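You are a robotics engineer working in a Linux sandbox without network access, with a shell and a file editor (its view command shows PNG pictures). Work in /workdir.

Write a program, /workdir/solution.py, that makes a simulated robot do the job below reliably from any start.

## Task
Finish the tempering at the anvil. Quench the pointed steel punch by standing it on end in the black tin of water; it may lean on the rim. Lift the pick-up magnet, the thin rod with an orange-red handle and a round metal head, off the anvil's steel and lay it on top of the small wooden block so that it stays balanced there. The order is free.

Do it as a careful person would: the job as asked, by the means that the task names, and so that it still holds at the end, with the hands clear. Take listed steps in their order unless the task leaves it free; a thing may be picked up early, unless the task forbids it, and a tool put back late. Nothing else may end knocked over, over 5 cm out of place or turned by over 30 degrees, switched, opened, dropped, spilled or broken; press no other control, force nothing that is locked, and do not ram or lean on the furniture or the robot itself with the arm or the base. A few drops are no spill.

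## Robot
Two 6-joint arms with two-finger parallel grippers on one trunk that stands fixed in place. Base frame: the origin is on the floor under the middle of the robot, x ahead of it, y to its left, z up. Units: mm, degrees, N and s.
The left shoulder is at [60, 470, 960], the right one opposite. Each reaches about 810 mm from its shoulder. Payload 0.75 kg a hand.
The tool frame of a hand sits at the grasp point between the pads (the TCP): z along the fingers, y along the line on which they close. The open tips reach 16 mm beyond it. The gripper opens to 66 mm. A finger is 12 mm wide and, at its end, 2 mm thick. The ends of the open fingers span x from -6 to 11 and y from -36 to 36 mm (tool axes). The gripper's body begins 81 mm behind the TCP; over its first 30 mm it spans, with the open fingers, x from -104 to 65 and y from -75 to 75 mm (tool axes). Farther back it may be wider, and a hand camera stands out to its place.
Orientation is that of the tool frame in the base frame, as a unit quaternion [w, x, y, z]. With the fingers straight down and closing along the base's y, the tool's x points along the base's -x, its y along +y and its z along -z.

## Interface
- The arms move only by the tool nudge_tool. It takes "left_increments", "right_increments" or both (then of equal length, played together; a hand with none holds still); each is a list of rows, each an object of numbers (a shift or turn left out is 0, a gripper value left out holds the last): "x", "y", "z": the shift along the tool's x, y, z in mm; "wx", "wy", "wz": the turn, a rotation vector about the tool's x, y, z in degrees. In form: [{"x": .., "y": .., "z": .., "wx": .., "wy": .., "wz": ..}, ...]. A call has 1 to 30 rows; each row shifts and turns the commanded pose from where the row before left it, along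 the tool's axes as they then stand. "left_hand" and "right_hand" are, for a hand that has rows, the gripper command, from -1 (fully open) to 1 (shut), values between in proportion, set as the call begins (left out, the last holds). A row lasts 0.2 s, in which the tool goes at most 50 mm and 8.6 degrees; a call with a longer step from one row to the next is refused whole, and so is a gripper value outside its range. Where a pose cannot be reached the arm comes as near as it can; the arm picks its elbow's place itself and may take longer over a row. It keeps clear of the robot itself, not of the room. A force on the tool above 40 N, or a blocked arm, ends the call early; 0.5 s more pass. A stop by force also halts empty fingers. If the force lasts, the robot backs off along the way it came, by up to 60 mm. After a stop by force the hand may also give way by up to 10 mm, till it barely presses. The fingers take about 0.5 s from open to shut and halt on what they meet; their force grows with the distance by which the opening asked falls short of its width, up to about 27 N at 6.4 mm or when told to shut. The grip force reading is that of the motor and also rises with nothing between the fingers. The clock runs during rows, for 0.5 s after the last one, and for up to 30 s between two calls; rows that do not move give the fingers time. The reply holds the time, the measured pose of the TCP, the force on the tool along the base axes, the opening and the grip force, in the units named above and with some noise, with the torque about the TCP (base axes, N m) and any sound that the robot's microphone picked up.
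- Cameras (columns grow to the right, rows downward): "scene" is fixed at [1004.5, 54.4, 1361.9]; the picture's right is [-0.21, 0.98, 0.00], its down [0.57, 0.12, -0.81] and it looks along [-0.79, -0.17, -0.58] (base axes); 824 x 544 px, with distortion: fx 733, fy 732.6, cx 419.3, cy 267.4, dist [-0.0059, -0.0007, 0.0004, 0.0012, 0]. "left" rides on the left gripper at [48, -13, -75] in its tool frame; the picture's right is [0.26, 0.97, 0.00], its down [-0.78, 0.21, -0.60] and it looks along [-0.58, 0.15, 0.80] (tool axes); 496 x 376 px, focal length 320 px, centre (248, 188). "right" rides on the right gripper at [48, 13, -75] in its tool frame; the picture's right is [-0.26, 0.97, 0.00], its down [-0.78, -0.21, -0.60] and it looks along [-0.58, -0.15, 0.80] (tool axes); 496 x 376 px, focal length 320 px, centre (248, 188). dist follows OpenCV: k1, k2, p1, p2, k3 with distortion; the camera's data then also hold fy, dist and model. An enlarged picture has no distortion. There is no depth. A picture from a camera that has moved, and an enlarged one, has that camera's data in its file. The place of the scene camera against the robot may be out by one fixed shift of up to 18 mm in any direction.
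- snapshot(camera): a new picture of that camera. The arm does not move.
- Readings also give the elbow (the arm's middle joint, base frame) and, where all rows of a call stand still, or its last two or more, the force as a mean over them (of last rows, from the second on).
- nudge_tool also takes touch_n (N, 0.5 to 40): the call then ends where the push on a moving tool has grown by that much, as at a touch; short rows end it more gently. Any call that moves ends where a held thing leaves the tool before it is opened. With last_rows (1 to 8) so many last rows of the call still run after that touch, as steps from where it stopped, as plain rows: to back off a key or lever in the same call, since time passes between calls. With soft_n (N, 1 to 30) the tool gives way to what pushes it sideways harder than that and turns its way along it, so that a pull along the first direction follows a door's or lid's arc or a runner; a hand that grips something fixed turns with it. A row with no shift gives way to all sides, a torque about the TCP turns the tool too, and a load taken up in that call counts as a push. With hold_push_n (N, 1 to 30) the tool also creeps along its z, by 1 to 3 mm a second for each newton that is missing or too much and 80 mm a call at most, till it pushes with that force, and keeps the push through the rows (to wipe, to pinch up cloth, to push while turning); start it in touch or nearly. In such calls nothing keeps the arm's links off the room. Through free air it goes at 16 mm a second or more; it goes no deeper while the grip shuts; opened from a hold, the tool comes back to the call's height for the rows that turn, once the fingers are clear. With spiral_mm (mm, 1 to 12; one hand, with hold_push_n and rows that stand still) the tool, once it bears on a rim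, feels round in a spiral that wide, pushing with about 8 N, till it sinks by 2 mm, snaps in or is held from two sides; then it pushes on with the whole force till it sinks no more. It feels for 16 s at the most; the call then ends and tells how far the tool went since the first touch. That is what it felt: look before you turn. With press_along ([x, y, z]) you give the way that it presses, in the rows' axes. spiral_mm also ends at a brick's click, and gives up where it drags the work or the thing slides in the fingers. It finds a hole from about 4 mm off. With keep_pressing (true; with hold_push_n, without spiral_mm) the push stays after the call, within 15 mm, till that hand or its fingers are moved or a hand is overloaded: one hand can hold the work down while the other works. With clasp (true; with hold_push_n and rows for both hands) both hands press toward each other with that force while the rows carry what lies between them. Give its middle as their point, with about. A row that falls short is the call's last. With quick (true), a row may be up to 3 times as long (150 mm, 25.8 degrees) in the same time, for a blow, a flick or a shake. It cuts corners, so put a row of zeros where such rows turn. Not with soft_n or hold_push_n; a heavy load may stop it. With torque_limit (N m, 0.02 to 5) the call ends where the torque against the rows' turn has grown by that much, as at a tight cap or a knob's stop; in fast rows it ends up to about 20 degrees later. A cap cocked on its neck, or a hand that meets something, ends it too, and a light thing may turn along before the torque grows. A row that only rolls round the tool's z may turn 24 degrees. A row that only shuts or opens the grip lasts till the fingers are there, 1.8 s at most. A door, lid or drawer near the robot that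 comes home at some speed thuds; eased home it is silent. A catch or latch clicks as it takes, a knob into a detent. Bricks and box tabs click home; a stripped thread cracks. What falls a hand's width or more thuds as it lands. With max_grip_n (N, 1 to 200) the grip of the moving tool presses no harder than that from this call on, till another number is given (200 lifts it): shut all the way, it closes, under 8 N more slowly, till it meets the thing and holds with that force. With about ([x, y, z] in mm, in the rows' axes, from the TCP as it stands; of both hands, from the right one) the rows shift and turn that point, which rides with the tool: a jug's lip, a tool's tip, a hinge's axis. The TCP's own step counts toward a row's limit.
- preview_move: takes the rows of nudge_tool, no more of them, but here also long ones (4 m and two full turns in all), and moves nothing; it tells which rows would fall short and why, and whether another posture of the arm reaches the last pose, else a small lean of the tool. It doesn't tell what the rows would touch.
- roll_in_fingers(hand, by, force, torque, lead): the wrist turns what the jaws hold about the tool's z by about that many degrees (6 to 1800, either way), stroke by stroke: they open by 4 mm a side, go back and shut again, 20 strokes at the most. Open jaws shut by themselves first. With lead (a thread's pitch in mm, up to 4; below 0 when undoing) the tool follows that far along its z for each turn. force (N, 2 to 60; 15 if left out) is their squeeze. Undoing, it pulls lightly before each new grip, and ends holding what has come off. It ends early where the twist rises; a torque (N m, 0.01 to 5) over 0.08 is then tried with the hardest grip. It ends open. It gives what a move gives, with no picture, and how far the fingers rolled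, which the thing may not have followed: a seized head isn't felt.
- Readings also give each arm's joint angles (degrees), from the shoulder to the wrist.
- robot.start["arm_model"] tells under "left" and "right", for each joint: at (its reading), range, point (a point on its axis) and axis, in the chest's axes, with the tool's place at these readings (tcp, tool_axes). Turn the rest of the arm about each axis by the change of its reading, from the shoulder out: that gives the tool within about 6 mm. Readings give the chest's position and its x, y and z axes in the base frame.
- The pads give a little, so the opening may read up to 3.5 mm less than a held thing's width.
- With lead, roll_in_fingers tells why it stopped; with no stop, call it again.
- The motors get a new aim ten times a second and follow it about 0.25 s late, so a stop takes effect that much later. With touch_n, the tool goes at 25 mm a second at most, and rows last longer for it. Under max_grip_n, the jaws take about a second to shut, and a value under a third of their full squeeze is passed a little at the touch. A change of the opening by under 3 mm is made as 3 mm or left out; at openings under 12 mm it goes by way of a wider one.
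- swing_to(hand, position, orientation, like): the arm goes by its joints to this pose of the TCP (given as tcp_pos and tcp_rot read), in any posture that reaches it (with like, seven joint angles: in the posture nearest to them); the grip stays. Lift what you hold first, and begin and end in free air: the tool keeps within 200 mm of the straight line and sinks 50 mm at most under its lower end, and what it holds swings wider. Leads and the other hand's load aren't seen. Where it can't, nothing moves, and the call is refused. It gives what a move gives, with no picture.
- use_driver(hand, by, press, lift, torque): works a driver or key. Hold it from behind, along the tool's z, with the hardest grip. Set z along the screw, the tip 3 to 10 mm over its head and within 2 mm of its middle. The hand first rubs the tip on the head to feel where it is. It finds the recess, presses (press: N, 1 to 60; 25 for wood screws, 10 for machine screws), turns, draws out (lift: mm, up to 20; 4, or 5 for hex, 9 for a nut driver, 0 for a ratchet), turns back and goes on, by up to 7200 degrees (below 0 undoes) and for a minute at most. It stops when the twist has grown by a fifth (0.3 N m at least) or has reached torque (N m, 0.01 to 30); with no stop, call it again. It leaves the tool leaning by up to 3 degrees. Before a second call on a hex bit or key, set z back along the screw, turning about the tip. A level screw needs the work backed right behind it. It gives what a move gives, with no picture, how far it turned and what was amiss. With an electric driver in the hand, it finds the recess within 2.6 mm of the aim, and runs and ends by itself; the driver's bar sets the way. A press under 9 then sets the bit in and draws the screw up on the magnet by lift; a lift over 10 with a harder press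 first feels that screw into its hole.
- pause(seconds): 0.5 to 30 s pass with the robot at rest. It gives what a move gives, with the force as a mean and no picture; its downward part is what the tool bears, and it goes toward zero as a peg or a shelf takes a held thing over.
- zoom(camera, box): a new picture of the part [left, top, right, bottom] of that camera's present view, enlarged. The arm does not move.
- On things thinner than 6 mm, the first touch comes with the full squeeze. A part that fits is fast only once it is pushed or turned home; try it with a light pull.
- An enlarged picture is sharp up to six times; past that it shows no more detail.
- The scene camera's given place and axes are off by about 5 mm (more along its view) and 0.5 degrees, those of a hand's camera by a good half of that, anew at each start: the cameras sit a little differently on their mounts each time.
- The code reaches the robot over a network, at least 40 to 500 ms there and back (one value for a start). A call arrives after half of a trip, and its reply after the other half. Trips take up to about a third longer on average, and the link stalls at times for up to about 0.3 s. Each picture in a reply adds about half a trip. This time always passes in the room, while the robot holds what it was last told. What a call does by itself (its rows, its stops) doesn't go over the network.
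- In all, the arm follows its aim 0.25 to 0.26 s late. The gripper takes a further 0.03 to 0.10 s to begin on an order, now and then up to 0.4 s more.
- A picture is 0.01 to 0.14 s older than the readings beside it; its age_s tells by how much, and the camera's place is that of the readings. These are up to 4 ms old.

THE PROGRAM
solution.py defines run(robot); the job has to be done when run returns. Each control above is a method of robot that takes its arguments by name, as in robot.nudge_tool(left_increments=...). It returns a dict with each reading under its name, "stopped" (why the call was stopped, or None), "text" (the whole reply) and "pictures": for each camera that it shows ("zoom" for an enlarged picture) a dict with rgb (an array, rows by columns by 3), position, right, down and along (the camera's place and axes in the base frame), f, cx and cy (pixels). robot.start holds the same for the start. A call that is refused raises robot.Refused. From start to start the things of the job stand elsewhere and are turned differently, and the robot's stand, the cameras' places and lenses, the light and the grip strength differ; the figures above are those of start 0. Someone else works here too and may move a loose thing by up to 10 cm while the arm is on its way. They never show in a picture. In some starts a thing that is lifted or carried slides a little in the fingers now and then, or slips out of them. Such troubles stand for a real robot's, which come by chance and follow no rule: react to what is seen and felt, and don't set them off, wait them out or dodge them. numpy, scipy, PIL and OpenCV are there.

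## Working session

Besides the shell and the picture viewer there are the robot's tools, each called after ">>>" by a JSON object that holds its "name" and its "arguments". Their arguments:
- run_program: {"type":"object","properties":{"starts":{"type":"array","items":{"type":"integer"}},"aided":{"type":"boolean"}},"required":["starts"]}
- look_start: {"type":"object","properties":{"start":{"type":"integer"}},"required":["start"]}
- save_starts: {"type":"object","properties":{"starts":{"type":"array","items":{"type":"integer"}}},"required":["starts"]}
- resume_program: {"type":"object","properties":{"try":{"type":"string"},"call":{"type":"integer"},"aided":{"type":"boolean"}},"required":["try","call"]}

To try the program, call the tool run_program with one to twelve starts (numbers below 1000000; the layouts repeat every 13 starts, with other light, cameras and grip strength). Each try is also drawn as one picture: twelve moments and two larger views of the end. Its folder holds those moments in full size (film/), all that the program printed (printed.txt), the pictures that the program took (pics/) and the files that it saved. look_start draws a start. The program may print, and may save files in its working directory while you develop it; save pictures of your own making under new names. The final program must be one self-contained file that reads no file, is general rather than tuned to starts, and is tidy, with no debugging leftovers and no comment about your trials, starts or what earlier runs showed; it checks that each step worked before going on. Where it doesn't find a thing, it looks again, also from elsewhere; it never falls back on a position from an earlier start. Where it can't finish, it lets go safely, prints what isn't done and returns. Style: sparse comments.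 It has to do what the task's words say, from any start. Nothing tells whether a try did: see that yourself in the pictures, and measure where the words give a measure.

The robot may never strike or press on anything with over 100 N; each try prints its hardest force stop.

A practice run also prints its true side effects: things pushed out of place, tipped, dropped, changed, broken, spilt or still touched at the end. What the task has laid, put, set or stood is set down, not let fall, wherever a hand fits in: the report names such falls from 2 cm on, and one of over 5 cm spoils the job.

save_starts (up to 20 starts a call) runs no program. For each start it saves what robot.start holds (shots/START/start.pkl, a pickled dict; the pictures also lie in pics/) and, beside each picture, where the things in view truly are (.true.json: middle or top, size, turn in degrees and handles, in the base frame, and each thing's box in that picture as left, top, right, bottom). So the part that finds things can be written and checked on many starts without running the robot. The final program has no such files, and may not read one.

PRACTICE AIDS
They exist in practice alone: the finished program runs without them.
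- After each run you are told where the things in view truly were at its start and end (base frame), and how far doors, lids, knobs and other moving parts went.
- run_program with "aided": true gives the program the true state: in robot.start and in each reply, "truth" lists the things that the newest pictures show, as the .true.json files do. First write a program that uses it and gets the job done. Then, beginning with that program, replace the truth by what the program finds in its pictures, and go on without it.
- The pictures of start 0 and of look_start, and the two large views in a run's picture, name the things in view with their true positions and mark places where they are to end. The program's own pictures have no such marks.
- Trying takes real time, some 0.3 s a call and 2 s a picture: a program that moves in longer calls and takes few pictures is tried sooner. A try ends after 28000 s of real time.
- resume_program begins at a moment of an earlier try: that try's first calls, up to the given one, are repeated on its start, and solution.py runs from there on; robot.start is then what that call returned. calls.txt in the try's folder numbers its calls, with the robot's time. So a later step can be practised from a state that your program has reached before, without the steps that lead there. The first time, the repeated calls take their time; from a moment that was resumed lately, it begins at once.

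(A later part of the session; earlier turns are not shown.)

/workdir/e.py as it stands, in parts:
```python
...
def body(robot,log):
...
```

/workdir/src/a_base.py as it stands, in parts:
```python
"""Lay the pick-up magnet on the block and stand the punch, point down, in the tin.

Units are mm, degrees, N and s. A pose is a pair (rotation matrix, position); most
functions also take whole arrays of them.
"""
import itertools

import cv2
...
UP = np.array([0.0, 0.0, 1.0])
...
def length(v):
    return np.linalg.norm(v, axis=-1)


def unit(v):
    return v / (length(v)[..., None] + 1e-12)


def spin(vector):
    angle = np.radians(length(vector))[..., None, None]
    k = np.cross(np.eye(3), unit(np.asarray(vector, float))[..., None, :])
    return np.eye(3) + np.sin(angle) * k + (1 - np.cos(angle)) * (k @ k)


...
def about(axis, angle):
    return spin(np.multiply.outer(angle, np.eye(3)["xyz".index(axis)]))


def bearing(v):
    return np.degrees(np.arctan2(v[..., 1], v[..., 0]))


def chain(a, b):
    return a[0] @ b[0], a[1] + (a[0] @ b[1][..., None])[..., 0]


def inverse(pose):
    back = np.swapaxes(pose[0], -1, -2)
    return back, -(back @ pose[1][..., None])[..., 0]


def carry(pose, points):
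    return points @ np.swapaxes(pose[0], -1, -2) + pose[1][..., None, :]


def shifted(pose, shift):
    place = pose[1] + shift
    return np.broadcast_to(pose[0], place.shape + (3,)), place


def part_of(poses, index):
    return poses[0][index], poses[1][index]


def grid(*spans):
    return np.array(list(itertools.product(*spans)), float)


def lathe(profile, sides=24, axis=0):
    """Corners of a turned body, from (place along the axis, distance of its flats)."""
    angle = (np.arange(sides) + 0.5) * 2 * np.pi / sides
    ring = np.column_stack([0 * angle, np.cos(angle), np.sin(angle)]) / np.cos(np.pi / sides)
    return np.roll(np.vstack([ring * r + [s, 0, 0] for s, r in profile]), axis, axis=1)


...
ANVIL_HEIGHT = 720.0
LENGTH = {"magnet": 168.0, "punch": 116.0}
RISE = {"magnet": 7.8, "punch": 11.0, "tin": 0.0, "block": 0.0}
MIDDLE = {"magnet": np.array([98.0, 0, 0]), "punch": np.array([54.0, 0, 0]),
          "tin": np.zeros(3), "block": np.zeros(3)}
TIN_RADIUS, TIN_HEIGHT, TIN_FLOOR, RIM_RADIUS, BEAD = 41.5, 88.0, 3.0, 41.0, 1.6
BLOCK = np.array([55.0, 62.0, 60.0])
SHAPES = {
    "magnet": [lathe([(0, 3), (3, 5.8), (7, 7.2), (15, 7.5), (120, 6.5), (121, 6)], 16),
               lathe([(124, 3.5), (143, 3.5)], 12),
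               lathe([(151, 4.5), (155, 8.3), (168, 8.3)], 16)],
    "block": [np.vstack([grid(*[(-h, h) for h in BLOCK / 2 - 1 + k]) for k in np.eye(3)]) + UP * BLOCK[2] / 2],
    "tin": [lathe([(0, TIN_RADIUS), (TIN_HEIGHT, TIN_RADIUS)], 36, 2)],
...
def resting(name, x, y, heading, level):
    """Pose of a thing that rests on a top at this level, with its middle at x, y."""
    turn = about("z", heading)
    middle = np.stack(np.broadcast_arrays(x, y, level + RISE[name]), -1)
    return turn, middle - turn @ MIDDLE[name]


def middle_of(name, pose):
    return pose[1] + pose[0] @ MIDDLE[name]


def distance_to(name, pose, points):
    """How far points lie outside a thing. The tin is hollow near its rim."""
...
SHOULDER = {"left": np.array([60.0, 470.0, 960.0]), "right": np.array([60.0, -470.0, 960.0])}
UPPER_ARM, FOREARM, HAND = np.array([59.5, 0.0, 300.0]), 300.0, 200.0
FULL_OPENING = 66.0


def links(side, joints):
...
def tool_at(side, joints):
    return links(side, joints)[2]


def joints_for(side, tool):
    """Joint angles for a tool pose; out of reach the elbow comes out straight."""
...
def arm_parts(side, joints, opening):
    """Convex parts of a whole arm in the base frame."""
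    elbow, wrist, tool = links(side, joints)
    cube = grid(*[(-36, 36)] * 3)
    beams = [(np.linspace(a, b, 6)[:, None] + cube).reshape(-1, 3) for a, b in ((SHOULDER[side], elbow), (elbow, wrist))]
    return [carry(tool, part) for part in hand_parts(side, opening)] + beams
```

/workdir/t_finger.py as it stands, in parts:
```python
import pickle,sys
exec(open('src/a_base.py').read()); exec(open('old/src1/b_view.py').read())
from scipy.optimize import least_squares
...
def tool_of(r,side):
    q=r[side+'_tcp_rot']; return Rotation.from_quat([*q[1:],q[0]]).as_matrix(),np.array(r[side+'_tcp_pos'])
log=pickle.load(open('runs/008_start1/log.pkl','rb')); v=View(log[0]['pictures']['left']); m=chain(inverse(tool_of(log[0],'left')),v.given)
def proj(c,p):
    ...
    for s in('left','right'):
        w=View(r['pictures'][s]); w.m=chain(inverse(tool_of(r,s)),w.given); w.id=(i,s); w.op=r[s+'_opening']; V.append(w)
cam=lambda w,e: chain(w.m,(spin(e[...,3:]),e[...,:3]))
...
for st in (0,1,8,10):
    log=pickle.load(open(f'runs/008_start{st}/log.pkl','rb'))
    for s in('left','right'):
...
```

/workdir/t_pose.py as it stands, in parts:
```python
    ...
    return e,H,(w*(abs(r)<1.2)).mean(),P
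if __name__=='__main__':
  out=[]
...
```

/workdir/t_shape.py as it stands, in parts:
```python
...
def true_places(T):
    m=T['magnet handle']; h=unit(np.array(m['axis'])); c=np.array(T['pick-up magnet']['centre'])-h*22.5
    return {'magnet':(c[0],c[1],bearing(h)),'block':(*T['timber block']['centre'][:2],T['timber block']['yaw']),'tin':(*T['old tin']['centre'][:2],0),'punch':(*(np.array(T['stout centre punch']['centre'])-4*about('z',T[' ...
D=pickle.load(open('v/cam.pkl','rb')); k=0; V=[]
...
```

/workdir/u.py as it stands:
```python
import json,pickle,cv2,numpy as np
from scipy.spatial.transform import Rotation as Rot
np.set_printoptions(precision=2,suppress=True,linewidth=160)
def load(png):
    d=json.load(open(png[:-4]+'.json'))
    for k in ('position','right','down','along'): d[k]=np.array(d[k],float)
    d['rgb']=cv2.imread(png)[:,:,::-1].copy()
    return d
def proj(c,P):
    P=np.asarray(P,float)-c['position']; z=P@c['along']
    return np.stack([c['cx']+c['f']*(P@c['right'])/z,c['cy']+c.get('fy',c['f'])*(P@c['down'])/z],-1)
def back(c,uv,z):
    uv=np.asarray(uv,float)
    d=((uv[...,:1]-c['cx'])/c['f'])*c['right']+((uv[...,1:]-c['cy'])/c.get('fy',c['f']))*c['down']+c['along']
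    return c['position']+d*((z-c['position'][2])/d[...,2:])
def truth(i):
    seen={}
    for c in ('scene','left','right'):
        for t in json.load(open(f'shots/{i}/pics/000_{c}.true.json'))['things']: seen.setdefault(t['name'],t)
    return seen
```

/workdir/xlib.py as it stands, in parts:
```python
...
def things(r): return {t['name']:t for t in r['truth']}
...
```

View /workdir/v/a.png

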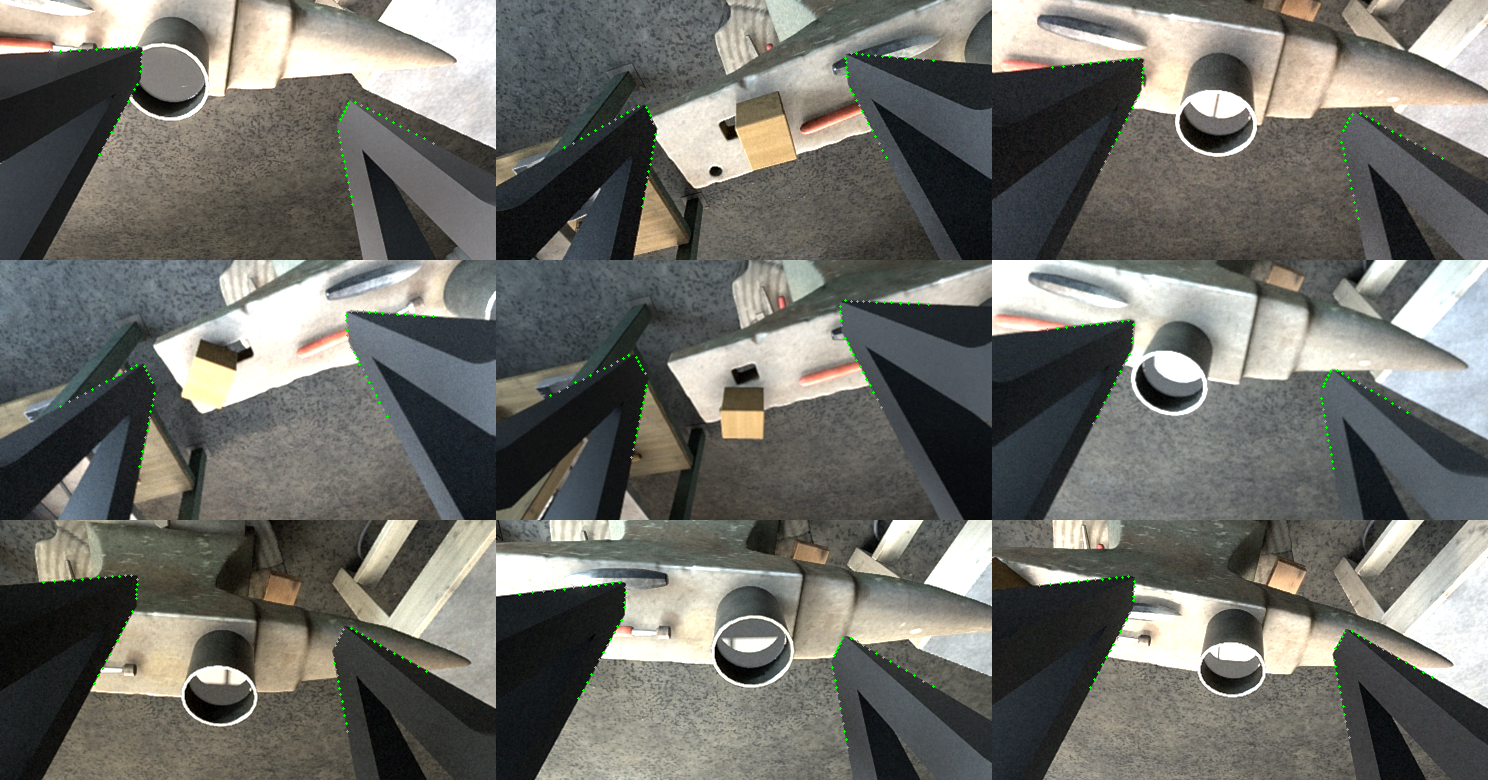

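```bash
cd /workdir; python3 - <<'EOF'
s=open('src/a_base.py').read()
s=s.replace("import itertools\n","import copy\nimport itertools\n")
s=s.replace("41.5, 88.0, 3.0, 41.0, 1.6","41.5, 88.3, 3.0, 41.0, 1.5")
s=s.replace("FULL_OPENING = 66.0\n","FULL_OPENING = 66.0\nFINGER_EDGE = np.array([(14.2, 13.6, -14), (7.9, 0.55, 16.9), (-2.3, 0.35, 16.3), (-12.5, 3.0, -14)])\n")
open('src/a_base.py','w').write(s)
EOF
cat > src/b_view.py <<'EOF'


class View:
    """One picture, with its colour and edge maps."""

    BINS = 12

    def __init__(self, camera, picture):
        self.camera = camera
        rgb = np.ascontiguousarray(picture["rgb"])
        self.focal = np.array([picture["f"], picture.get("fy", picture["f"])], float)
        self.centre = np.array([picture["cx"], picture["cy"]]) - 0.5
        if picture.get("dist") is not None:
            matrix = np.column_stack([np.vstack([np.diag(self.focal), [0, 0]]), [*self.centre, 1]])
            rgb = cv2.undistort(rgb, matrix, np.array(picture["dist"], float))
        axes = np.column_stack([picture[k] for k in ("right", "down", "along")])
        self.given = Rotation.from_matrix(axes).as_matrix(), np.array(picture["position"], float)
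        self.pose = self.given
        self.size = np.array(rgb.shape[1::-1])
        self.hidden = np.zeros(rgb.shape[:2], np.uint8)
        lab = cv2.cvtColor(rgb.astype(np.float32) / 255, cv2.COLOR_RGB2Lab)
        self.lab = cv2.GaussianBlur(lab, (0, 0), 1.0)
        tone = self.lab * np.float32([1, 1.3, 1.3])
        tone[..., 0] = 45 * np.log(tone[..., 0] + 12)
        self.slope = [cv2.Sobel(tone, cv2.CV_32F, *d) / 8 for d in ((1, 0), (0, 1))]
        self.edge_maps = {}
        self.learn_colours({}, 0)

    def project(self, points, pose=None):
        local = carry(inverse(pose or self.pose), points)
        return local[..., :2] / np.maximum(local[..., 2:], 5.0) * self.focal + self.centre

    def depth(self, points):
        return (points - self.pose[1]) @ self.pose[0][:, 2]

    def scale(self, points):
        """Pixels to the millimetre at these points."""
        return self.focal[0] / np.maximum(self.depth(points), 60.0)

    def index(self, pixels):
        u, v = np.moveaxis(np.clip(np.rint(pixels), 0, self.size - 1).astype(np.int32), -1, 0)
        return v, u

    def shows(self, pixels, hidden=None):
        inside = ((pixels > 3) & (pixels < self.size - 4)).all(-1)
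        return inside & ((self.hidden if hidden is None else hidden)[self.index(pixels)] == 0)

    def cover(self, mask, points, margin):
        """Paint a convex body, grown by some pixels, into a mask."""
        depth = self.depth(points)
        front, back = points[depth > 8], points[depth <= 8]
        if not len(front):
            return
        if len(back):
            share = (self.depth(front)[:, None] - 8) / (self.depth(front)[:, None] - self.depth(back))
            front = np.vstack([front, (front[:, None] + share[..., None] * (back - front[:, None])).reshape(-1, 3)])
        hull = cv2.convexHull(np.clip(self.project(front), -2e4, 2e4).astype(np.int32))
        cv2.fillConvexPoly(mask, hull, 1)
        cv2.polylines(mask, [hull], True, 1, int(2 * margin))

    def masked_by(self, poses):
        mask = self.hidden.copy()
        for name, pose in poses.items():
            for part in SHAPES[name]:
                self.cover(mask, carry(pose, part), 3)
        return mask

    def in_sight(self, points, others):
        """Which points are in the picture and hidden by neither an arm nor these things."""
        seen = self.shows(self.project(points)) & (self.depth(points) > 30)
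        rays = self.pose[1] - points
        steps = np.minimum(np.arange(4, 300, 4.0), length(rays)[:, None])
        rays = points[:, None] + steps[..., None] * unit(rays)[:, None]
        for name, pose in others.items():
            seen &= distance_to(name, pose, rays).min(1) > 1
        return seen

    @staticmethod
    def crossing(gx, gy, normal):
        """Clearness, 0 to 1, and steepness of an edge that runs across this normal."""
        nx, ny = normal[..., :1], normal[..., 1:]
        across, along = length(gx * nx + gy * ny), length(gx * ny - gy * nx)
        edge = np.maximum(across - along, 0) ** 2
        return edge / (edge + 1.5 ** 2), across

    def edges(self, pixels, normal, slack):
        """Clearness of the edges within some pixels of these places."""
        if slack not in self.edge_maps:
            angles = np.arange(self.BINS) * np.pi / self.BINS
            maps = [self.crossing(*self.slope, np.float32([np.cos(a), np.sin(a)]))[0] for a in angles]
            wide = [cv2.dilate(m, np.ones((2 * (slack // 2) + 1,) * 2)) for m in maps]
            self.edge_maps[slack] = np.stack([cv2.GaussianBlur(m, (0, 0), 0.3 + slack / 2.5) for m in wide])
        way = np.rint(bearing(normal) * self.BINS / 180).astype(int) % self.BINS
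        return self.edge_maps[slack][(way, *self.index(pixels))]

    def nearest_edges(self, pixels, normal, reach):
        """For each place the best edge along its normal: how far out it lies and how clear it is."""
        steps = np.linspace(-1, 1, 33)
        offsets = steps * reach[:, None]
        lines = (pixels[:, None] + offsets[..., None] * normal[:, None]).astype(np.float32)
        gx, gy = (cv2.remap(g, lines[..., 0], lines[..., 1], cv2.INTER_LINEAR) for g in self.slope)
        clear, steep = self.crossing(gx, gy, normal[:, None])
        peak = np.pad((steep[:, 1:-1] >= steep[:, :-2]) & (steep[:, 1:-1] > steep[:, 2:]), ((0, 0), (1, 1)))
        best = np.arange(len(pixels)), np.argmax(peak * clear * np.exp(-0.7 * steps ** 2), axis=1)
        return offsets[best], (clear * peak)[best]

    def trace(self, line, pose):
        """Evenly spaced points of a line on a thing, with their normals in the picture."""
        placed = carry(pose, line)
        step = np.diff(self.project(placed), axis=0)
        way = np.r_[0, np.cumsum(length(step) + 1e-6)]
        count = int(np.clip(way[-1] / 5, 8, 100))
        at = (np.arange(count) + 0.5) * way[-1] / count
        k = np.searchsorted(way, at) - 1
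        share = (at - way[k]) / (way[k + 1] - way[k])
        depth = np.maximum(self.depth(placed), 5.0)
        share = share * depth[k] / (share * depth[k] + (1 - share) * depth[k + 1])
        return line[k] + share[:, None] * (line[k + 1] - line[k]), unit(step[k, ::-1] * [1, -1])

    def contour(self, body, pose):
        hull = cv2.convexHull(self.project(carry(pose, body)).astype(np.float32), returnPoints=False)[:, 0]
        return self.trace(body[np.r_[hull, hull[0]]], pose)

    def outline(self, name, pose):
        """Points of a thing's edges in its own frame, their outward normals, and which bound its main colour."""
        pieces = [self.contour(part, pose) for part in SHAPES[name]]
        if name == "tin":
            wall = pieces[0][0][:, 2] < TIN_HEIGHT - 6
            rim, normal = self.contour(lathe([(TIN_HEIGHT, RIM_RADIUS)], 36, 2), pose)
            out = BEAD * normal @ self.pose[0][:, :2].T @ pose[0]
            pieces = [part_of(pieces[0], wall), (rim + out, normal), (rim - out, -normal)]
        points, normals = (np.vstack(column) for column in zip(*pieces))
        return points, normals, np.arange(len(points)) < len(pieces[0][0])

    def learn_colours(self, poses, level):
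        """Map how well each pixel suits each thing, and the anvil's face as it looks round the things on it."""
        light, a, b = np.moveaxis(self.lab, -1, 0)
        chroma, hue = np.hypot(a, b) / (light + 16), np.degrees(np.arctan2(b, a))
        grey = np.clip((0.32 - chroma) / 0.1, 0, 1)
        self.face = None
        rings = [carry(p, lathe([(0, 22 if n in LENGTH else 48)], 24, 2) + MIDDLE[n])
                 for n, p in poses.items() if abs(p[1][2] - level - RISE[n]) < 6]
        if rings:
            pixels = self.project(np.vstack(rings) * [1, 1, 0] + UP * level)
            colours = self.lab[self.index(pixels[self.shows(pixels, self.masked_by(poses))])]
            if len(colours) >= 6:
                colour = np.median(colours[colours[:, 0] >= np.percentile(colours[:, 0], 35)], axis=0)
                tint = length(self.lab[..., 1:] / (self.lab[..., :1] + 16) - colour[1:] / (colour[0] + 16))
                shade = np.log((light + 16) / (colour[0] + 16))
                self.face = np.exp(-0.5 * ((tint / 0.075) ** 2 + (shade / 0.25) ** 2))
                grey = grey * (1 - self.face)
        self.suits = {"magnet": np.clip((chroma - 0.2) / 0.25, 0, 1) * np.clip((24 - np.abs(hue - 40)) / 8, 0, 1),
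                      "block": np.clip((chroma - 0.22) / 0.15, 0, 1) * np.clip((24 - np.abs(hue - 77)) / 8, 0, 1),
                      "tin": grey, "punch": grey}

    def merit(self, name, pixels, normal, main, scale, edges, on_anvil=True):
        """How well each outline point is borne out by its edge and by the colours on both sides."""
        if name not in SHAPES or (name == "punch" and not on_anvil):
            return edges
        step = 4 * scale[:, None] * normal
        inner, outer = self.suits[name][self.index(pixels - step)], self.index(pixels + step)
        if self.face is None or name in ("magnet", "block"):
            contrast = inner - self.suits[name][outer]
        else:
            contrast = inner * (0.4 + 0.6 * self.face[outer])
        return np.where(main, (edges + contrast) / 2, edges * 0.8)

    def best_shift(self, name, pose, shifts, hidden=None, others=None):
        """Score and pose of the likeliest of these shifts of a thing."""
        points, normal, main = (column[::2] for column in self.outline(name, pose))
        points = carry(pose, points)
        scale = self.scale(points)
        pixels = self.project(points + shifts[:, None])
        seen = self.shows(pixels, hidden)
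        if others:
            seen &= self.in_sight(points, others)
        edges = self.edges(pixels, normal, int(np.clip(round(2.2 * scale.mean()), 2, 6)))
        merit = self.merit(name, pixels, normal, main, scale, edges, not others)
        score = (merit * seen + 0.3 * ~seen).mean(1) * (seen.mean(1) > 0.3)
        return score.max(), shifted(pose, shifts[score.argmax()])

    def search(self, name, others, level, area):
        """Scores and poses of a thing that rests within an area (x0, x1, y0, y1) at this level."""
        hidden = self.masked_by({n: p for n, p in others.items() if name == "punch" or n != "block"})
        spots = grid(np.arange(*area[:2], 3.0), np.arange(*area[2:], 3.0), (level,))
        scale = np.median(self.scale(spots))
        core = self.project(spots + UP * {"magnet": 8, "punch": 11, "block": 45, "tin": 60}[name])
        likely = cv2.GaussianBlur(self.suits[name], (0, 0), 2.5 * scale)[self.index(core)] > 0.3
        keep = likely & self.shows(core, hidden) & (self.depth(spots) > 50)
        if self.face is not None and name in ("punch", "tin"):
            near = cv2.blur(self.face, (int(scale * (50 if name == "punch" else 130)),) * 2)
            keep &= near[self.index(self.project(spots))] > 0.12
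        spots = spots[keep]
        headings = {"magnet": range(0, 360, 4), "punch": range(0, 360, 5), "block": range(0, 180, 10), "tin": [0]}
        cells = np.unique(spots[:, :2] // 120, axis=0, return_inverse=True)[1].ravel()
        found = []
        for cell, heading in itertools.product(np.unique(cells), headings[name]):
            here = spots[cells == cell]
            x, y, _ = here.mean(0)
            shifts = here - here.mean(0) + about("z", heading)[:, 0] * (25 if name == "magnet" else 0)
            found.append(self.best_shift(name, resting(name, x, y, heading, level), shifts, hidden))
        return found

    def search_tin(self, tin):
        """Scores and poses of the punch as it may lean in the tin."""
        found = []
        for heading, lean in grid(range(0, 360, 8), range(0, 41, 5)):
            turn = about("z", heading) @ about("y", 90 - lean)
            slope = np.radians(lean)
            out = (TIN_HEIGHT - TIN_FLOOR) * np.tan(slope) + RISE["punch"] / np.cos(slope) + BEAD - RIM_RADIUS
            tip = tin[1] + about("z", heading) @ [out if lean else 0, 0, TIN_FLOOR]
            shifts = grid(*[np.arange(-2, 3) * (2.0 if lean else 12.0)] * 2, (0,))
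            found.append(self.best_shift("punch", (turn, tip - LENGTH["punch"] * turn[:, 0]), shifts,
                                         others={"tin": tin}))
        return found
EOF
cat > src/c_belief.py <<'EOF'


ARM_SPREAD = [1.4, 0.6, 1.0, 3.0, 2.6, 2.6]
PRIOR = {"scene": [11, 11, 11, 0.5, 0.5, 0.5], "shot": [0.6, 0.6, 0.6, 0.1, 0.1, 0.1], "level": [3.0],
         "left": ARM_SPREAD, "right": ARM_SPREAD,
         "left mount": [2.2, 2.4, 3.6, 0.3, 0.3, 0.3], "right mount": [2.2, 2.4, 3.6, 0.3, 0.3, 0.3],
         **{name: [0.0] * 6 for name in SHAPES}}


def flat_spread(name, mm, degrees):
    """Spread of a thing's pose that leaves it flat on what bears it."""
    return [mm, mm, 0.4, 0, 0.3 if name in LENGTH else 0, 0 if name == "tin" else degrees]


class Belief:
    """Kalman estimate of where the things, the cameras and the hands truly are.

    The state holds the errors of the scene camera, of the joints' readings, of the hand cameras'
    mounts, of the anvil's height and of each thing's pose. `where` tells what bears each thing.
    """

    def __init__(self):
        ends = np.cumsum([len(spread) for spread in PRIOR.values()])
        self.slot = {key: slice(end - len(PRIOR[key]), end) for key, end in zip(PRIOR, ends)}
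        self.mean = np.zeros(ends[-1])
        self.cov = np.diag(np.concatenate(list(PRIOR.values())) ** 2)
        self.joints, self.opening, self.anchor, self.where = {}, {}, {}, {}

    def value(self, key, state=None):
        return (self.mean if state is None else state)[..., self.slot[key]]

    def error(self, key, state):
        value = self.value(key, state)
        return spin(value[..., 3:]), value[..., :3]

    def loosen(self, key, spread):
        self.cov[self.slot[key], self.slot[key]] += np.diag(np.square(spread))

    def reset(self, key, spread):
        self.mean[self.slot[key]] = self.cov[self.slot[key]] = self.cov[:, self.slot[key]] = 0
        self.loosen(key, spread)

    def note_arm(self, side, joints, opening):
        self.loosen(side, 0.02 * np.sqrt(np.abs(joints - self.joints.get(side, joints))))
        self.joints[side], self.opening[side] = joints, opening

    def level(self):
        return ANVIL_HEIGHT + self.value("level")[0]

    def tool(self, side, state=None):
        return tool_at(side, self.joints[side] + self.value(side, state))

    def support(self, where, state=None):
        if where in SHOULDER:
            return self.tool(where, state)
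        return np.eye(3), UP * self.value("level", state)

    def put(self, name, pose, where, spread):
        self.anchor[name], self.where[name] = chain(inverse(self.support(where)), pose), where
        self.reset(name, spread)

    def forget(self, name):
        self.anchor.pop(name, None)
        self.where.pop(name, None)

    def pose(self, name, state=None):
        if name in SHOULDER:
            return self.tool(name, state)
        turn, shift = self.error(name, state)
        own = turn, shift + MIDDLE[name] - turn @ MIDDLE[name]
        return chain(self.support(self.where[name], state), chain(self.anchor[name], own))

    def poses(self, *but):
        return {name: self.pose(name) for name in self.anchor if name not in but}

    def held_by(self, side):
        return next((name for name, where in self.where.items() if where == side), None)

    def camera(self, view, state=None):
        if view.camera == "scene":
            turn, shift = self.error("scene", state)
            return turn @ view.given[0], view.given[1] + shift
        mount = chain(inverse(tool_at(view.camera, self.joints[view.camera])), view.given)
        mount = chain(chain(mount, self.error(view.camera + " mount", state)), self.error("shot", state))
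        return chain(self.tool(view.camera, state), mount)

    def arm(self, side):
        return arm_parts(side, self.joints[side] + self.value(side), self.opening[side])

    def settle(self, view):
        """Give a picture its camera's pose, the mask of the arms and its colours."""
        view.pose = self.camera(view)
        view.hidden[:] = 0
        for side in SHOULDER:
            for part in self.arm(side)[:2 if side == view.camera else None]:
                view.cover(view.hidden, part, 3 if side == view.camera else 3 + 6 * view.scale(part).min())
        view.learn_colours(self.poses(), self.level())

    def traces(self, view, names):
        """For each thing of which enough shows: its outline points, normals and colour marks."""
        traces = {}
        for name in names:
            pose = self.pose(name)
            if name in SHOULDER:
                edge = FINGER_EDGE + [0, self.opening[name] / 2, 0]
                pieces = [view.trace(edge * [1, s, 1], pose) for s in (-1, 1)]
                points, normal = (np.vstack(column) for column in zip(*pieces))
                traces[name] = points, normal, np.zeros(len(points), bool)
            elif view.depth(middle_of(name, pose)) > 30:
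                outline = view.outline(name, pose)
                seen = view.in_sight(carry(pose, outline[0]), self.poses(name))
                if seen.mean() > 0.22 and seen.sum() >= 10:
                    traces[name] = tuple(column[seen] for column in outline)
        return traces

    def pixels(self, view, traces, state):
        points = [carry(self.pose(name, state), trace[0]) for name, trace in traces.items()]
        return view.project(np.concatenate(points, -2), self.camera(view, state))

    def merit(self, view, name, trace, pixels, edges):
        scale = view.scale(carry(self.pose(name), trace[0]))
        return view.merit(name, pixels, *trace[1:], scale, edges, self.where.get(name) == "anvil")

    def linearise(self, view, traces, root):
        """Pixels of the outlines, and their shift for one deviation along each column of the covariance's root."""
        pixels = self.pixels(view, traces, self.mean + 1e-3 * np.vstack([0 * self.mean, root.T]))
        return pixels[0], (pixels[1:] - pixels[0]) / 1e-3

    def align(self, view, traces, root):
        """Try all of the three errors that move the outlines most; gives the best, in deviations."""
        pixels, slope = self.linearise(view, traces, root)
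        ways, sizes, moves = np.linalg.svd(slope.reshape(len(slope), -1), full_matrices=False)
        spans = 3.2 * sizes[:3] / np.sqrt(len(pixels))
        slack = next((s for s in (2, 3, 4, 5) if np.prod(2 * (spans // s) + 1) < 9000), 6)
        trials = grid(*[np.arange(-(span // slack), span // slack + 1) * slack * 3.2 / span for span in spans])
        pixels = pixels + ((trials * sizes[:3]) @ moves[:3]).reshape(len(trials), -1, 2)
        merits, start = [], 0
        for name, trace in traces.items():
            own = pixels[:, start:start + len(trace[0]):2]
            start += len(trace[0])
            trace = tuple(column[::2] for column in trace)
            merit = self.merit(view, name, trace, own, view.edges(own, trace[1], slack))
            merits.append(np.where(view.shows(own) | (name in SHOULDER), merit, 0.25))
        score = np.hstack(merits).mean(1) - 0.006 * length(trials) ** 2
        return ways[:, :3] @ trials[score.argmax()]

    def fitted(self, view, names, align=True):
        """A new estimate, drawn to these things' edges in the picture, and how well each then fits (0 to 1)."""
        new = copy.deepcopy(self)
        new.reset("shot", PRIOR["shot"])
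        values, vectors = np.linalg.eigh(new.cov)
        root = (vectors * np.sqrt(np.maximum(values, 0)))[:, values > 1e-9]
        prior, step = new.mean.copy(), np.zeros(root.shape[1])
        view.pose = new.camera(view)
        traces = new.traces(view, names)
        if traces and align:
            step = new.align(view, traces, root)
        for reach in (3.5, 3.0, 2.2, 1.6, 1.2, 1.0):
            new.mean = prior + root @ step
            view.pose = new.camera(view)
            traces = new.traces(view, names) if reach > 2 else traces
            if not traces:
                return self, {}
            pixels, slope = new.linearise(view, traces, root)
            normal = np.vstack([trace[1] for trace in traces.values()])
            scale = np.concatenate([view.scale(carry(new.pose(n), t[0])) for n, t in traces.items()])
            crowd = np.concatenate([np.full(len(t[0]), 1 + len(t[0]) / 20) for t in traces.values()])
            noise = 0.6 + 0.35 * scale
            offset, clear = view.nearest_edges(pixels, normal, 1.8 * reach * noise)
            slope = (slope * normal).sum(-1).T
            start, miss = step, offset
            for _ in range(3):
                weight = clear / (1 + (miss / (reach * noise)) ** 2) / (noise ** 2 * crowd)
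                information = np.eye(len(step)) + slope.T @ (weight[:, None] * slope)
                step = np.linalg.solve(information, slope.T @ (weight * (offset + slope @ start)))
                miss = offset - slope @ (step - start)
        new.mean, new.cov = prior + root @ step, root @ np.linalg.solve(information, root.T)
        view.pose = new.camera(view)
        bounds = np.cumsum([len(trace[0]) for trace in traces.values()])[:-1]
        edges = np.split(clear * np.exp(-0.5 * (miss / noise) ** 2), bounds)
        return new, {name: new.merit(view, name, trace, own, edge).mean()
                     for (name, trace), own, edge in zip(traces.items(), np.split(pixels, bounds), edges)}
EOF
cat > t_fit.py <<'EOF'
import sys,time,pickle
for f in 'a_base b_view c_belief'.split(): exec(open(f'src/{f}.py').read())
from u import truth
np.set_printoptions(precision=2,suppress=True,linewidth=170)
def true_poses(T):
    m=T['magnet handle']; h=unit(np.array(m['axis'])); c=np.array(T['pick-up magnet']['centre'])-h*22.5; p=T['stout centre punch']
    P={'magnet':(c[0],c[1],bearing(h)),'block':(*T['timber block']['centre'][:2],T['timber block']['yaw']),'tin':(*T['old tin']['centre'][:2],0),'punch':(*(np.array(p['centre'])-4*about('z',p['yaw'])[:,0])[:2],p['yaw'])}
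    return {n:resting(n,*P[n],720.) for n in P}
def note(b,r):
    for s in SHOULDER:
        if s+'_tcp_rot' in r:
            q=r[s+'_tcp_rot']; b.note_arm(s,joints_for(s,(Rotation.from_quat([*q[1:],q[0]]).as_matrix(),np.array(r[s+'_tcp_pos']))),r[s+'_opening'])
fmt=lambda d:' '.join(f'{k[:3]} {v:.2f}' for k,v in d.items())
if __name__=='__main__':
  for st in (0,1,8,10):
    log=pickle.load(open(f'runs/008_start{st}/log.pkl','rb')); TP=true_poses(truth(st)); b=Belief(); note(b,log[0])
    for s in SHOULDER:
        v=View(s,log[0]['pictures'][s]); b,r=b.fitted(v,[s]); print(st,s,fmt(r),b.value(s+' mount'))
    for n in TP: b.put(n,TP[n],'anvil',flat_spread(n,1.5,1))
    b0=copy.deepcopy(b); k=0; T=[]; bad=0; G=[];F=[]
    for r in log[3:]:
        note(b,r); note(b0,r)
        for s,pic in r['pictures'].items():
            t=time.time(); v=View(s,pic); b0.settle(v); b1,r1=b0.fitted(v,list(TP)); T.append(time.time()-t)
            b.settle(v); before=b.tool(s)[1]; b,r2=b.fitted(v,list(TP)); k+=1
            d=length(b1.tool(s)[1]-b.tool(s)[1]); G+=list(r2.items())
            if d>6 or k%16 in(1,2,3): print('  ',k,s,'fresh',fmt(r1),'| run',fmt(r2),'| d %.1f jump %.1f'%(d,length(b.tool(s)[1]-before)))
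            for n in r2:
                c=copy.deepcopy(b); a=np.random.uniform(0,360); c.put(n,shifted(TP[n],about('z',a)[:,0]*np.random.uniform(15,60)),'anvil',flat_spread(n,3,2)); F+=list(c.fitted(v,[n])[1].items())
    print('  time',np.mean(T),b.value('left'),b.value('right'),b.value('level'))
    for n in TP: print('  ',n,'true',np.percentile([v for k,v in G if k==n],[0,10,50]),'false',np.percentile([v for k,v in F if k==n],[50,90,100]))
EOF
time python3 t_fit.py
```

```text
0 left lef 0.75 [-1.14 -1.49  0.82  0.02 -0.05  0.07]
0 right rig 0.88 [-1.89  3.23  4.35 -0.09 -0.09  0.12]
   1 right fresh mag 0.76 blo 0.84 pun 0.60 | run mag 0.76 blo 0.84 pun 0.60 | d 0.0 jump 4.6
   2 right fresh mag 0.76 tin 0.58 pun 0.66 | run mag 0.76 tin 0.58 pun 0.66 | d 1.0 jump 2.1
   3 right fresh mag 0.68 blo 0.85 pun 0.58 | run mag 0.68 blo 0.85 pun 0.59 | d 1.8 jump 0.3
   17 left fresh mag 0.67 blo 0.65 pun 0.65 | run mag 0.65 blo 0.63 pun 0.64 | d 2.1 jump 11.9
   18 left fresh mag 0.68 tin 0.56 pun 0.67 | run mag 0.63 tin 0.54 pun 0.66 | d 2.7 jump 5.4
   19 left fresh mag 0.52 tin 0.55 pun 0.59 | run mag 0.49 tin 0.54 pun 0.59 | d 0.6 jump 0.8
   21 left fresh mag 0.29 tin 0.42 pun 0.61 | run mag 0.44 tin 0.47 pun 0.56 | d 7.8 jump 1.1
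   24 left fresh mag 0.72 pun 0.71 | run mag 0.71 pun 0.70 | d 7.5 jump 0.9
   30 left fresh mag 0.57 tin 0.45 pun 0.69 | run mag 0.59 tin 0.57 pun 0.68 | d 6.3 jump 1.2
  time 0.25240808725357056 [-2.23  0.09 -0.2   3.6  -1.78 -1.6 ] [-1.18 -0.12 -0.31  1.7   1.79 -0.23] [2.16]
   magnet true [0.44 0.52 0.7 ] false [0.26 0.65 0.76]
   block true [0.57 0.63 0.72] false [0.12 0.26 0.71]
   tin true [0.47 0.53 0.55] false [0.1  0.17 0.58]
   punch true [0.39 0.56 0.65] false [0.27 0.47 0.54]
1 left lef 0.92 [ 1.38 -0.3  -2.71  0.03  0.05 -0.06]
1 right rig 0.90 [ 1.72  2.17 -3.81 -0.03  0.03  0.09]
   1 right fresh mag 0.78 tin 0.65 pun 0.80 | run mag 0.78 tin 0.65 pun 0.80 | d 0.0 jump 14.2
   2 right fresh mag 0.73 tin 0.60 pun 0.68 | run mag 0.72 tin 0.63 pun 0.69 | d 4.6 jump 8.6
   3 right fresh mag 0.96 blo 0.71 pun 0.70 | run mag 0.96 blo 0.92 pun 0.66 | d 2.5 jump 2.7
   17 left fresh mag 0.80 blo 0.82 tin 0.70 pun 0.64 | run mag 0.79 blo 0.81 tin 0.70 pun 0.61 | d 1.3 jump 5.1
   18 left fresh mag 0.47 tin 0.69 pun 0.61 | run mag 0.50 tin 0.70 pun 0.60 | d 2.6 jump 0.9
   19 left fresh mag 0.68 tin 0.64 pun 0.61 | run mag 0.66 tin 0.63 pun 0.61 | d 3.8 jump 0.5
   31 left fresh mag 0.60 tin 0.52 pun 0.64 | run mag 0.59 tin 0.61 pun 0.57 | d 6.2 jump 0.1
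  time 0.24980676174163818 [-0.49 -0.28  0.6   1.15 -1.97  0.24] [-0.44 -0.93  1.42  3.22 -3.91  2.36] [0.86]
   magnet true [0.48 0.57 0.73] false [0.14 0.4  0.62]
   block true [0.71 0.79 0.86] false [0.22 0.4  0.53]
   tin true [0.57 0.59 0.64] false [0.1  0.53 0.72]
   punch true [0.49 0.54 0.61] false [0.4  0.49 0.6 ]
8 left lef 0.90 [-0.84 -2.22  3.32  0.08 -0.02 -0.22]
8 right rig 0.88 [ 0.84 -2.68 -1.46  0.06  0.04 -0.02]
   1 right fresh mag 0.74 blo 0.76 pun 0.63 | run mag 0.74 blo 0.76 pun 0.63 | d 0.0 jump 9.7
   2 right fresh mag 0.54 blo 0.94 tin 0.63 pun 0.60 | run mag 0.54 blo 0.93 tin 0.63 pun 0.60 | d 1.2 jump 5.9
   3 right fresh mag 0.73 blo 0.93 tin 0.67 pun 0.67 | run mag 0.73 blo 0.92 tin 0.68 pun 0.65 | d 1.5 jump 1.0
   17 left fresh mag 0.73 blo 0.88 tin 0.64 pun 0.55 | run mag 0.74 blo 0.85 tin 0.63 pun 0.54 | d 3.4 jump 10.3
   18 left fresh mag 0.66 blo 0.93 tin 0.46 pun 0.66 | run mag 0.69 blo 0.89 tin 0.62 pun 0.65 | d 3.7 jump 3.8
   19 left fresh mag 0.56 blo 0.95 tin 0.62 pun 0.64 | run mag 0.50 blo 0.93 tin 0.62 pun 0.65 | d 3.1 jump 2.3
  time 0.27686943113803864 [ 1.34 -0.91  0.6  -4.48 -0.93  2.62] [-1.67 -0.65 -0.45  3.57  2.45 -1.08] [4.97]
   magnet true [0.49 0.55 0.71] false [0.2  0.48 0.56]
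   block true [0.69 0.74 0.9 ] false [0.11 0.33 0.91]
   tin true [0.59 0.61 0.64] false [0.13 0.34 0.41]
   punch true [0.54 0.58 0.64] false [0.35 0.54 0.54]
10 left lef 0.92 [-0.83 -2.08  2.44  0.05 -0.04 -0.04]
10 right rig 0.87 [ 0.66  4.8  -0.02 -0.11  0.02  0.  ]
   1 right fresh mag 0.90 blo 0.94 pun 0.71 | run mag 0.90 blo 0.94 pun 0.71 | d 0.0 jump 8.2
   2 right fresh mag 0.73 blo 0.91 pun 0.77 | run mag 0.71 blo 0.91 pun 0.78 | d 2.2 jump 3.7
   3 right fresh mag 0.79 tin 0.60 pun 0.62 | run mag 0.79 tin 0.61 pun 0.59 | d 3.4 jump 1.4
   9 right fresh mag 0.79 blo 0.84 pun 0.76 | run mag 0.78 blo 0.88 pun 0.76 | d 6.8 jump 0.9
   17 left fresh mag 0.37 tin 0.57 pun 0.57 | run mag 0.34 tin 0.58 pun 0.57 | d 1.6 jump 8.2
   18 left fresh mag 0.70 blo 0.81 pun 0.65 | run mag 0.69 blo 0.81 pun 0.68 | d 2.4 jump 2.2
   19 left fresh mag 0.64 tin 0.70 pun 0.62 | run mag 0.68 tin 0.70 pun 0.63 | d 0.9 jump 0.5
  time 0.24570341408252716 [-0.76  0.55 -0.51  2.71  1.03  4.56] [ 0.69  0.41 -0.59 -2.63  1.34 -0.09] [-0.42]
   magnet true [0.34 0.58 0.72] false [0.16 0.64 0.78]
   block true [0.78 0.81 0.86] false [0.09 0.23 0.39]
   tin true [0.58 0.62 0.65] false [0.17 0.62 0.68]
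   punch true [0.49 0.57 0.62] false [0.29 0.47 0.53]
real	1m1.881s
user	1m47.054s
sys	0m0.767s
```

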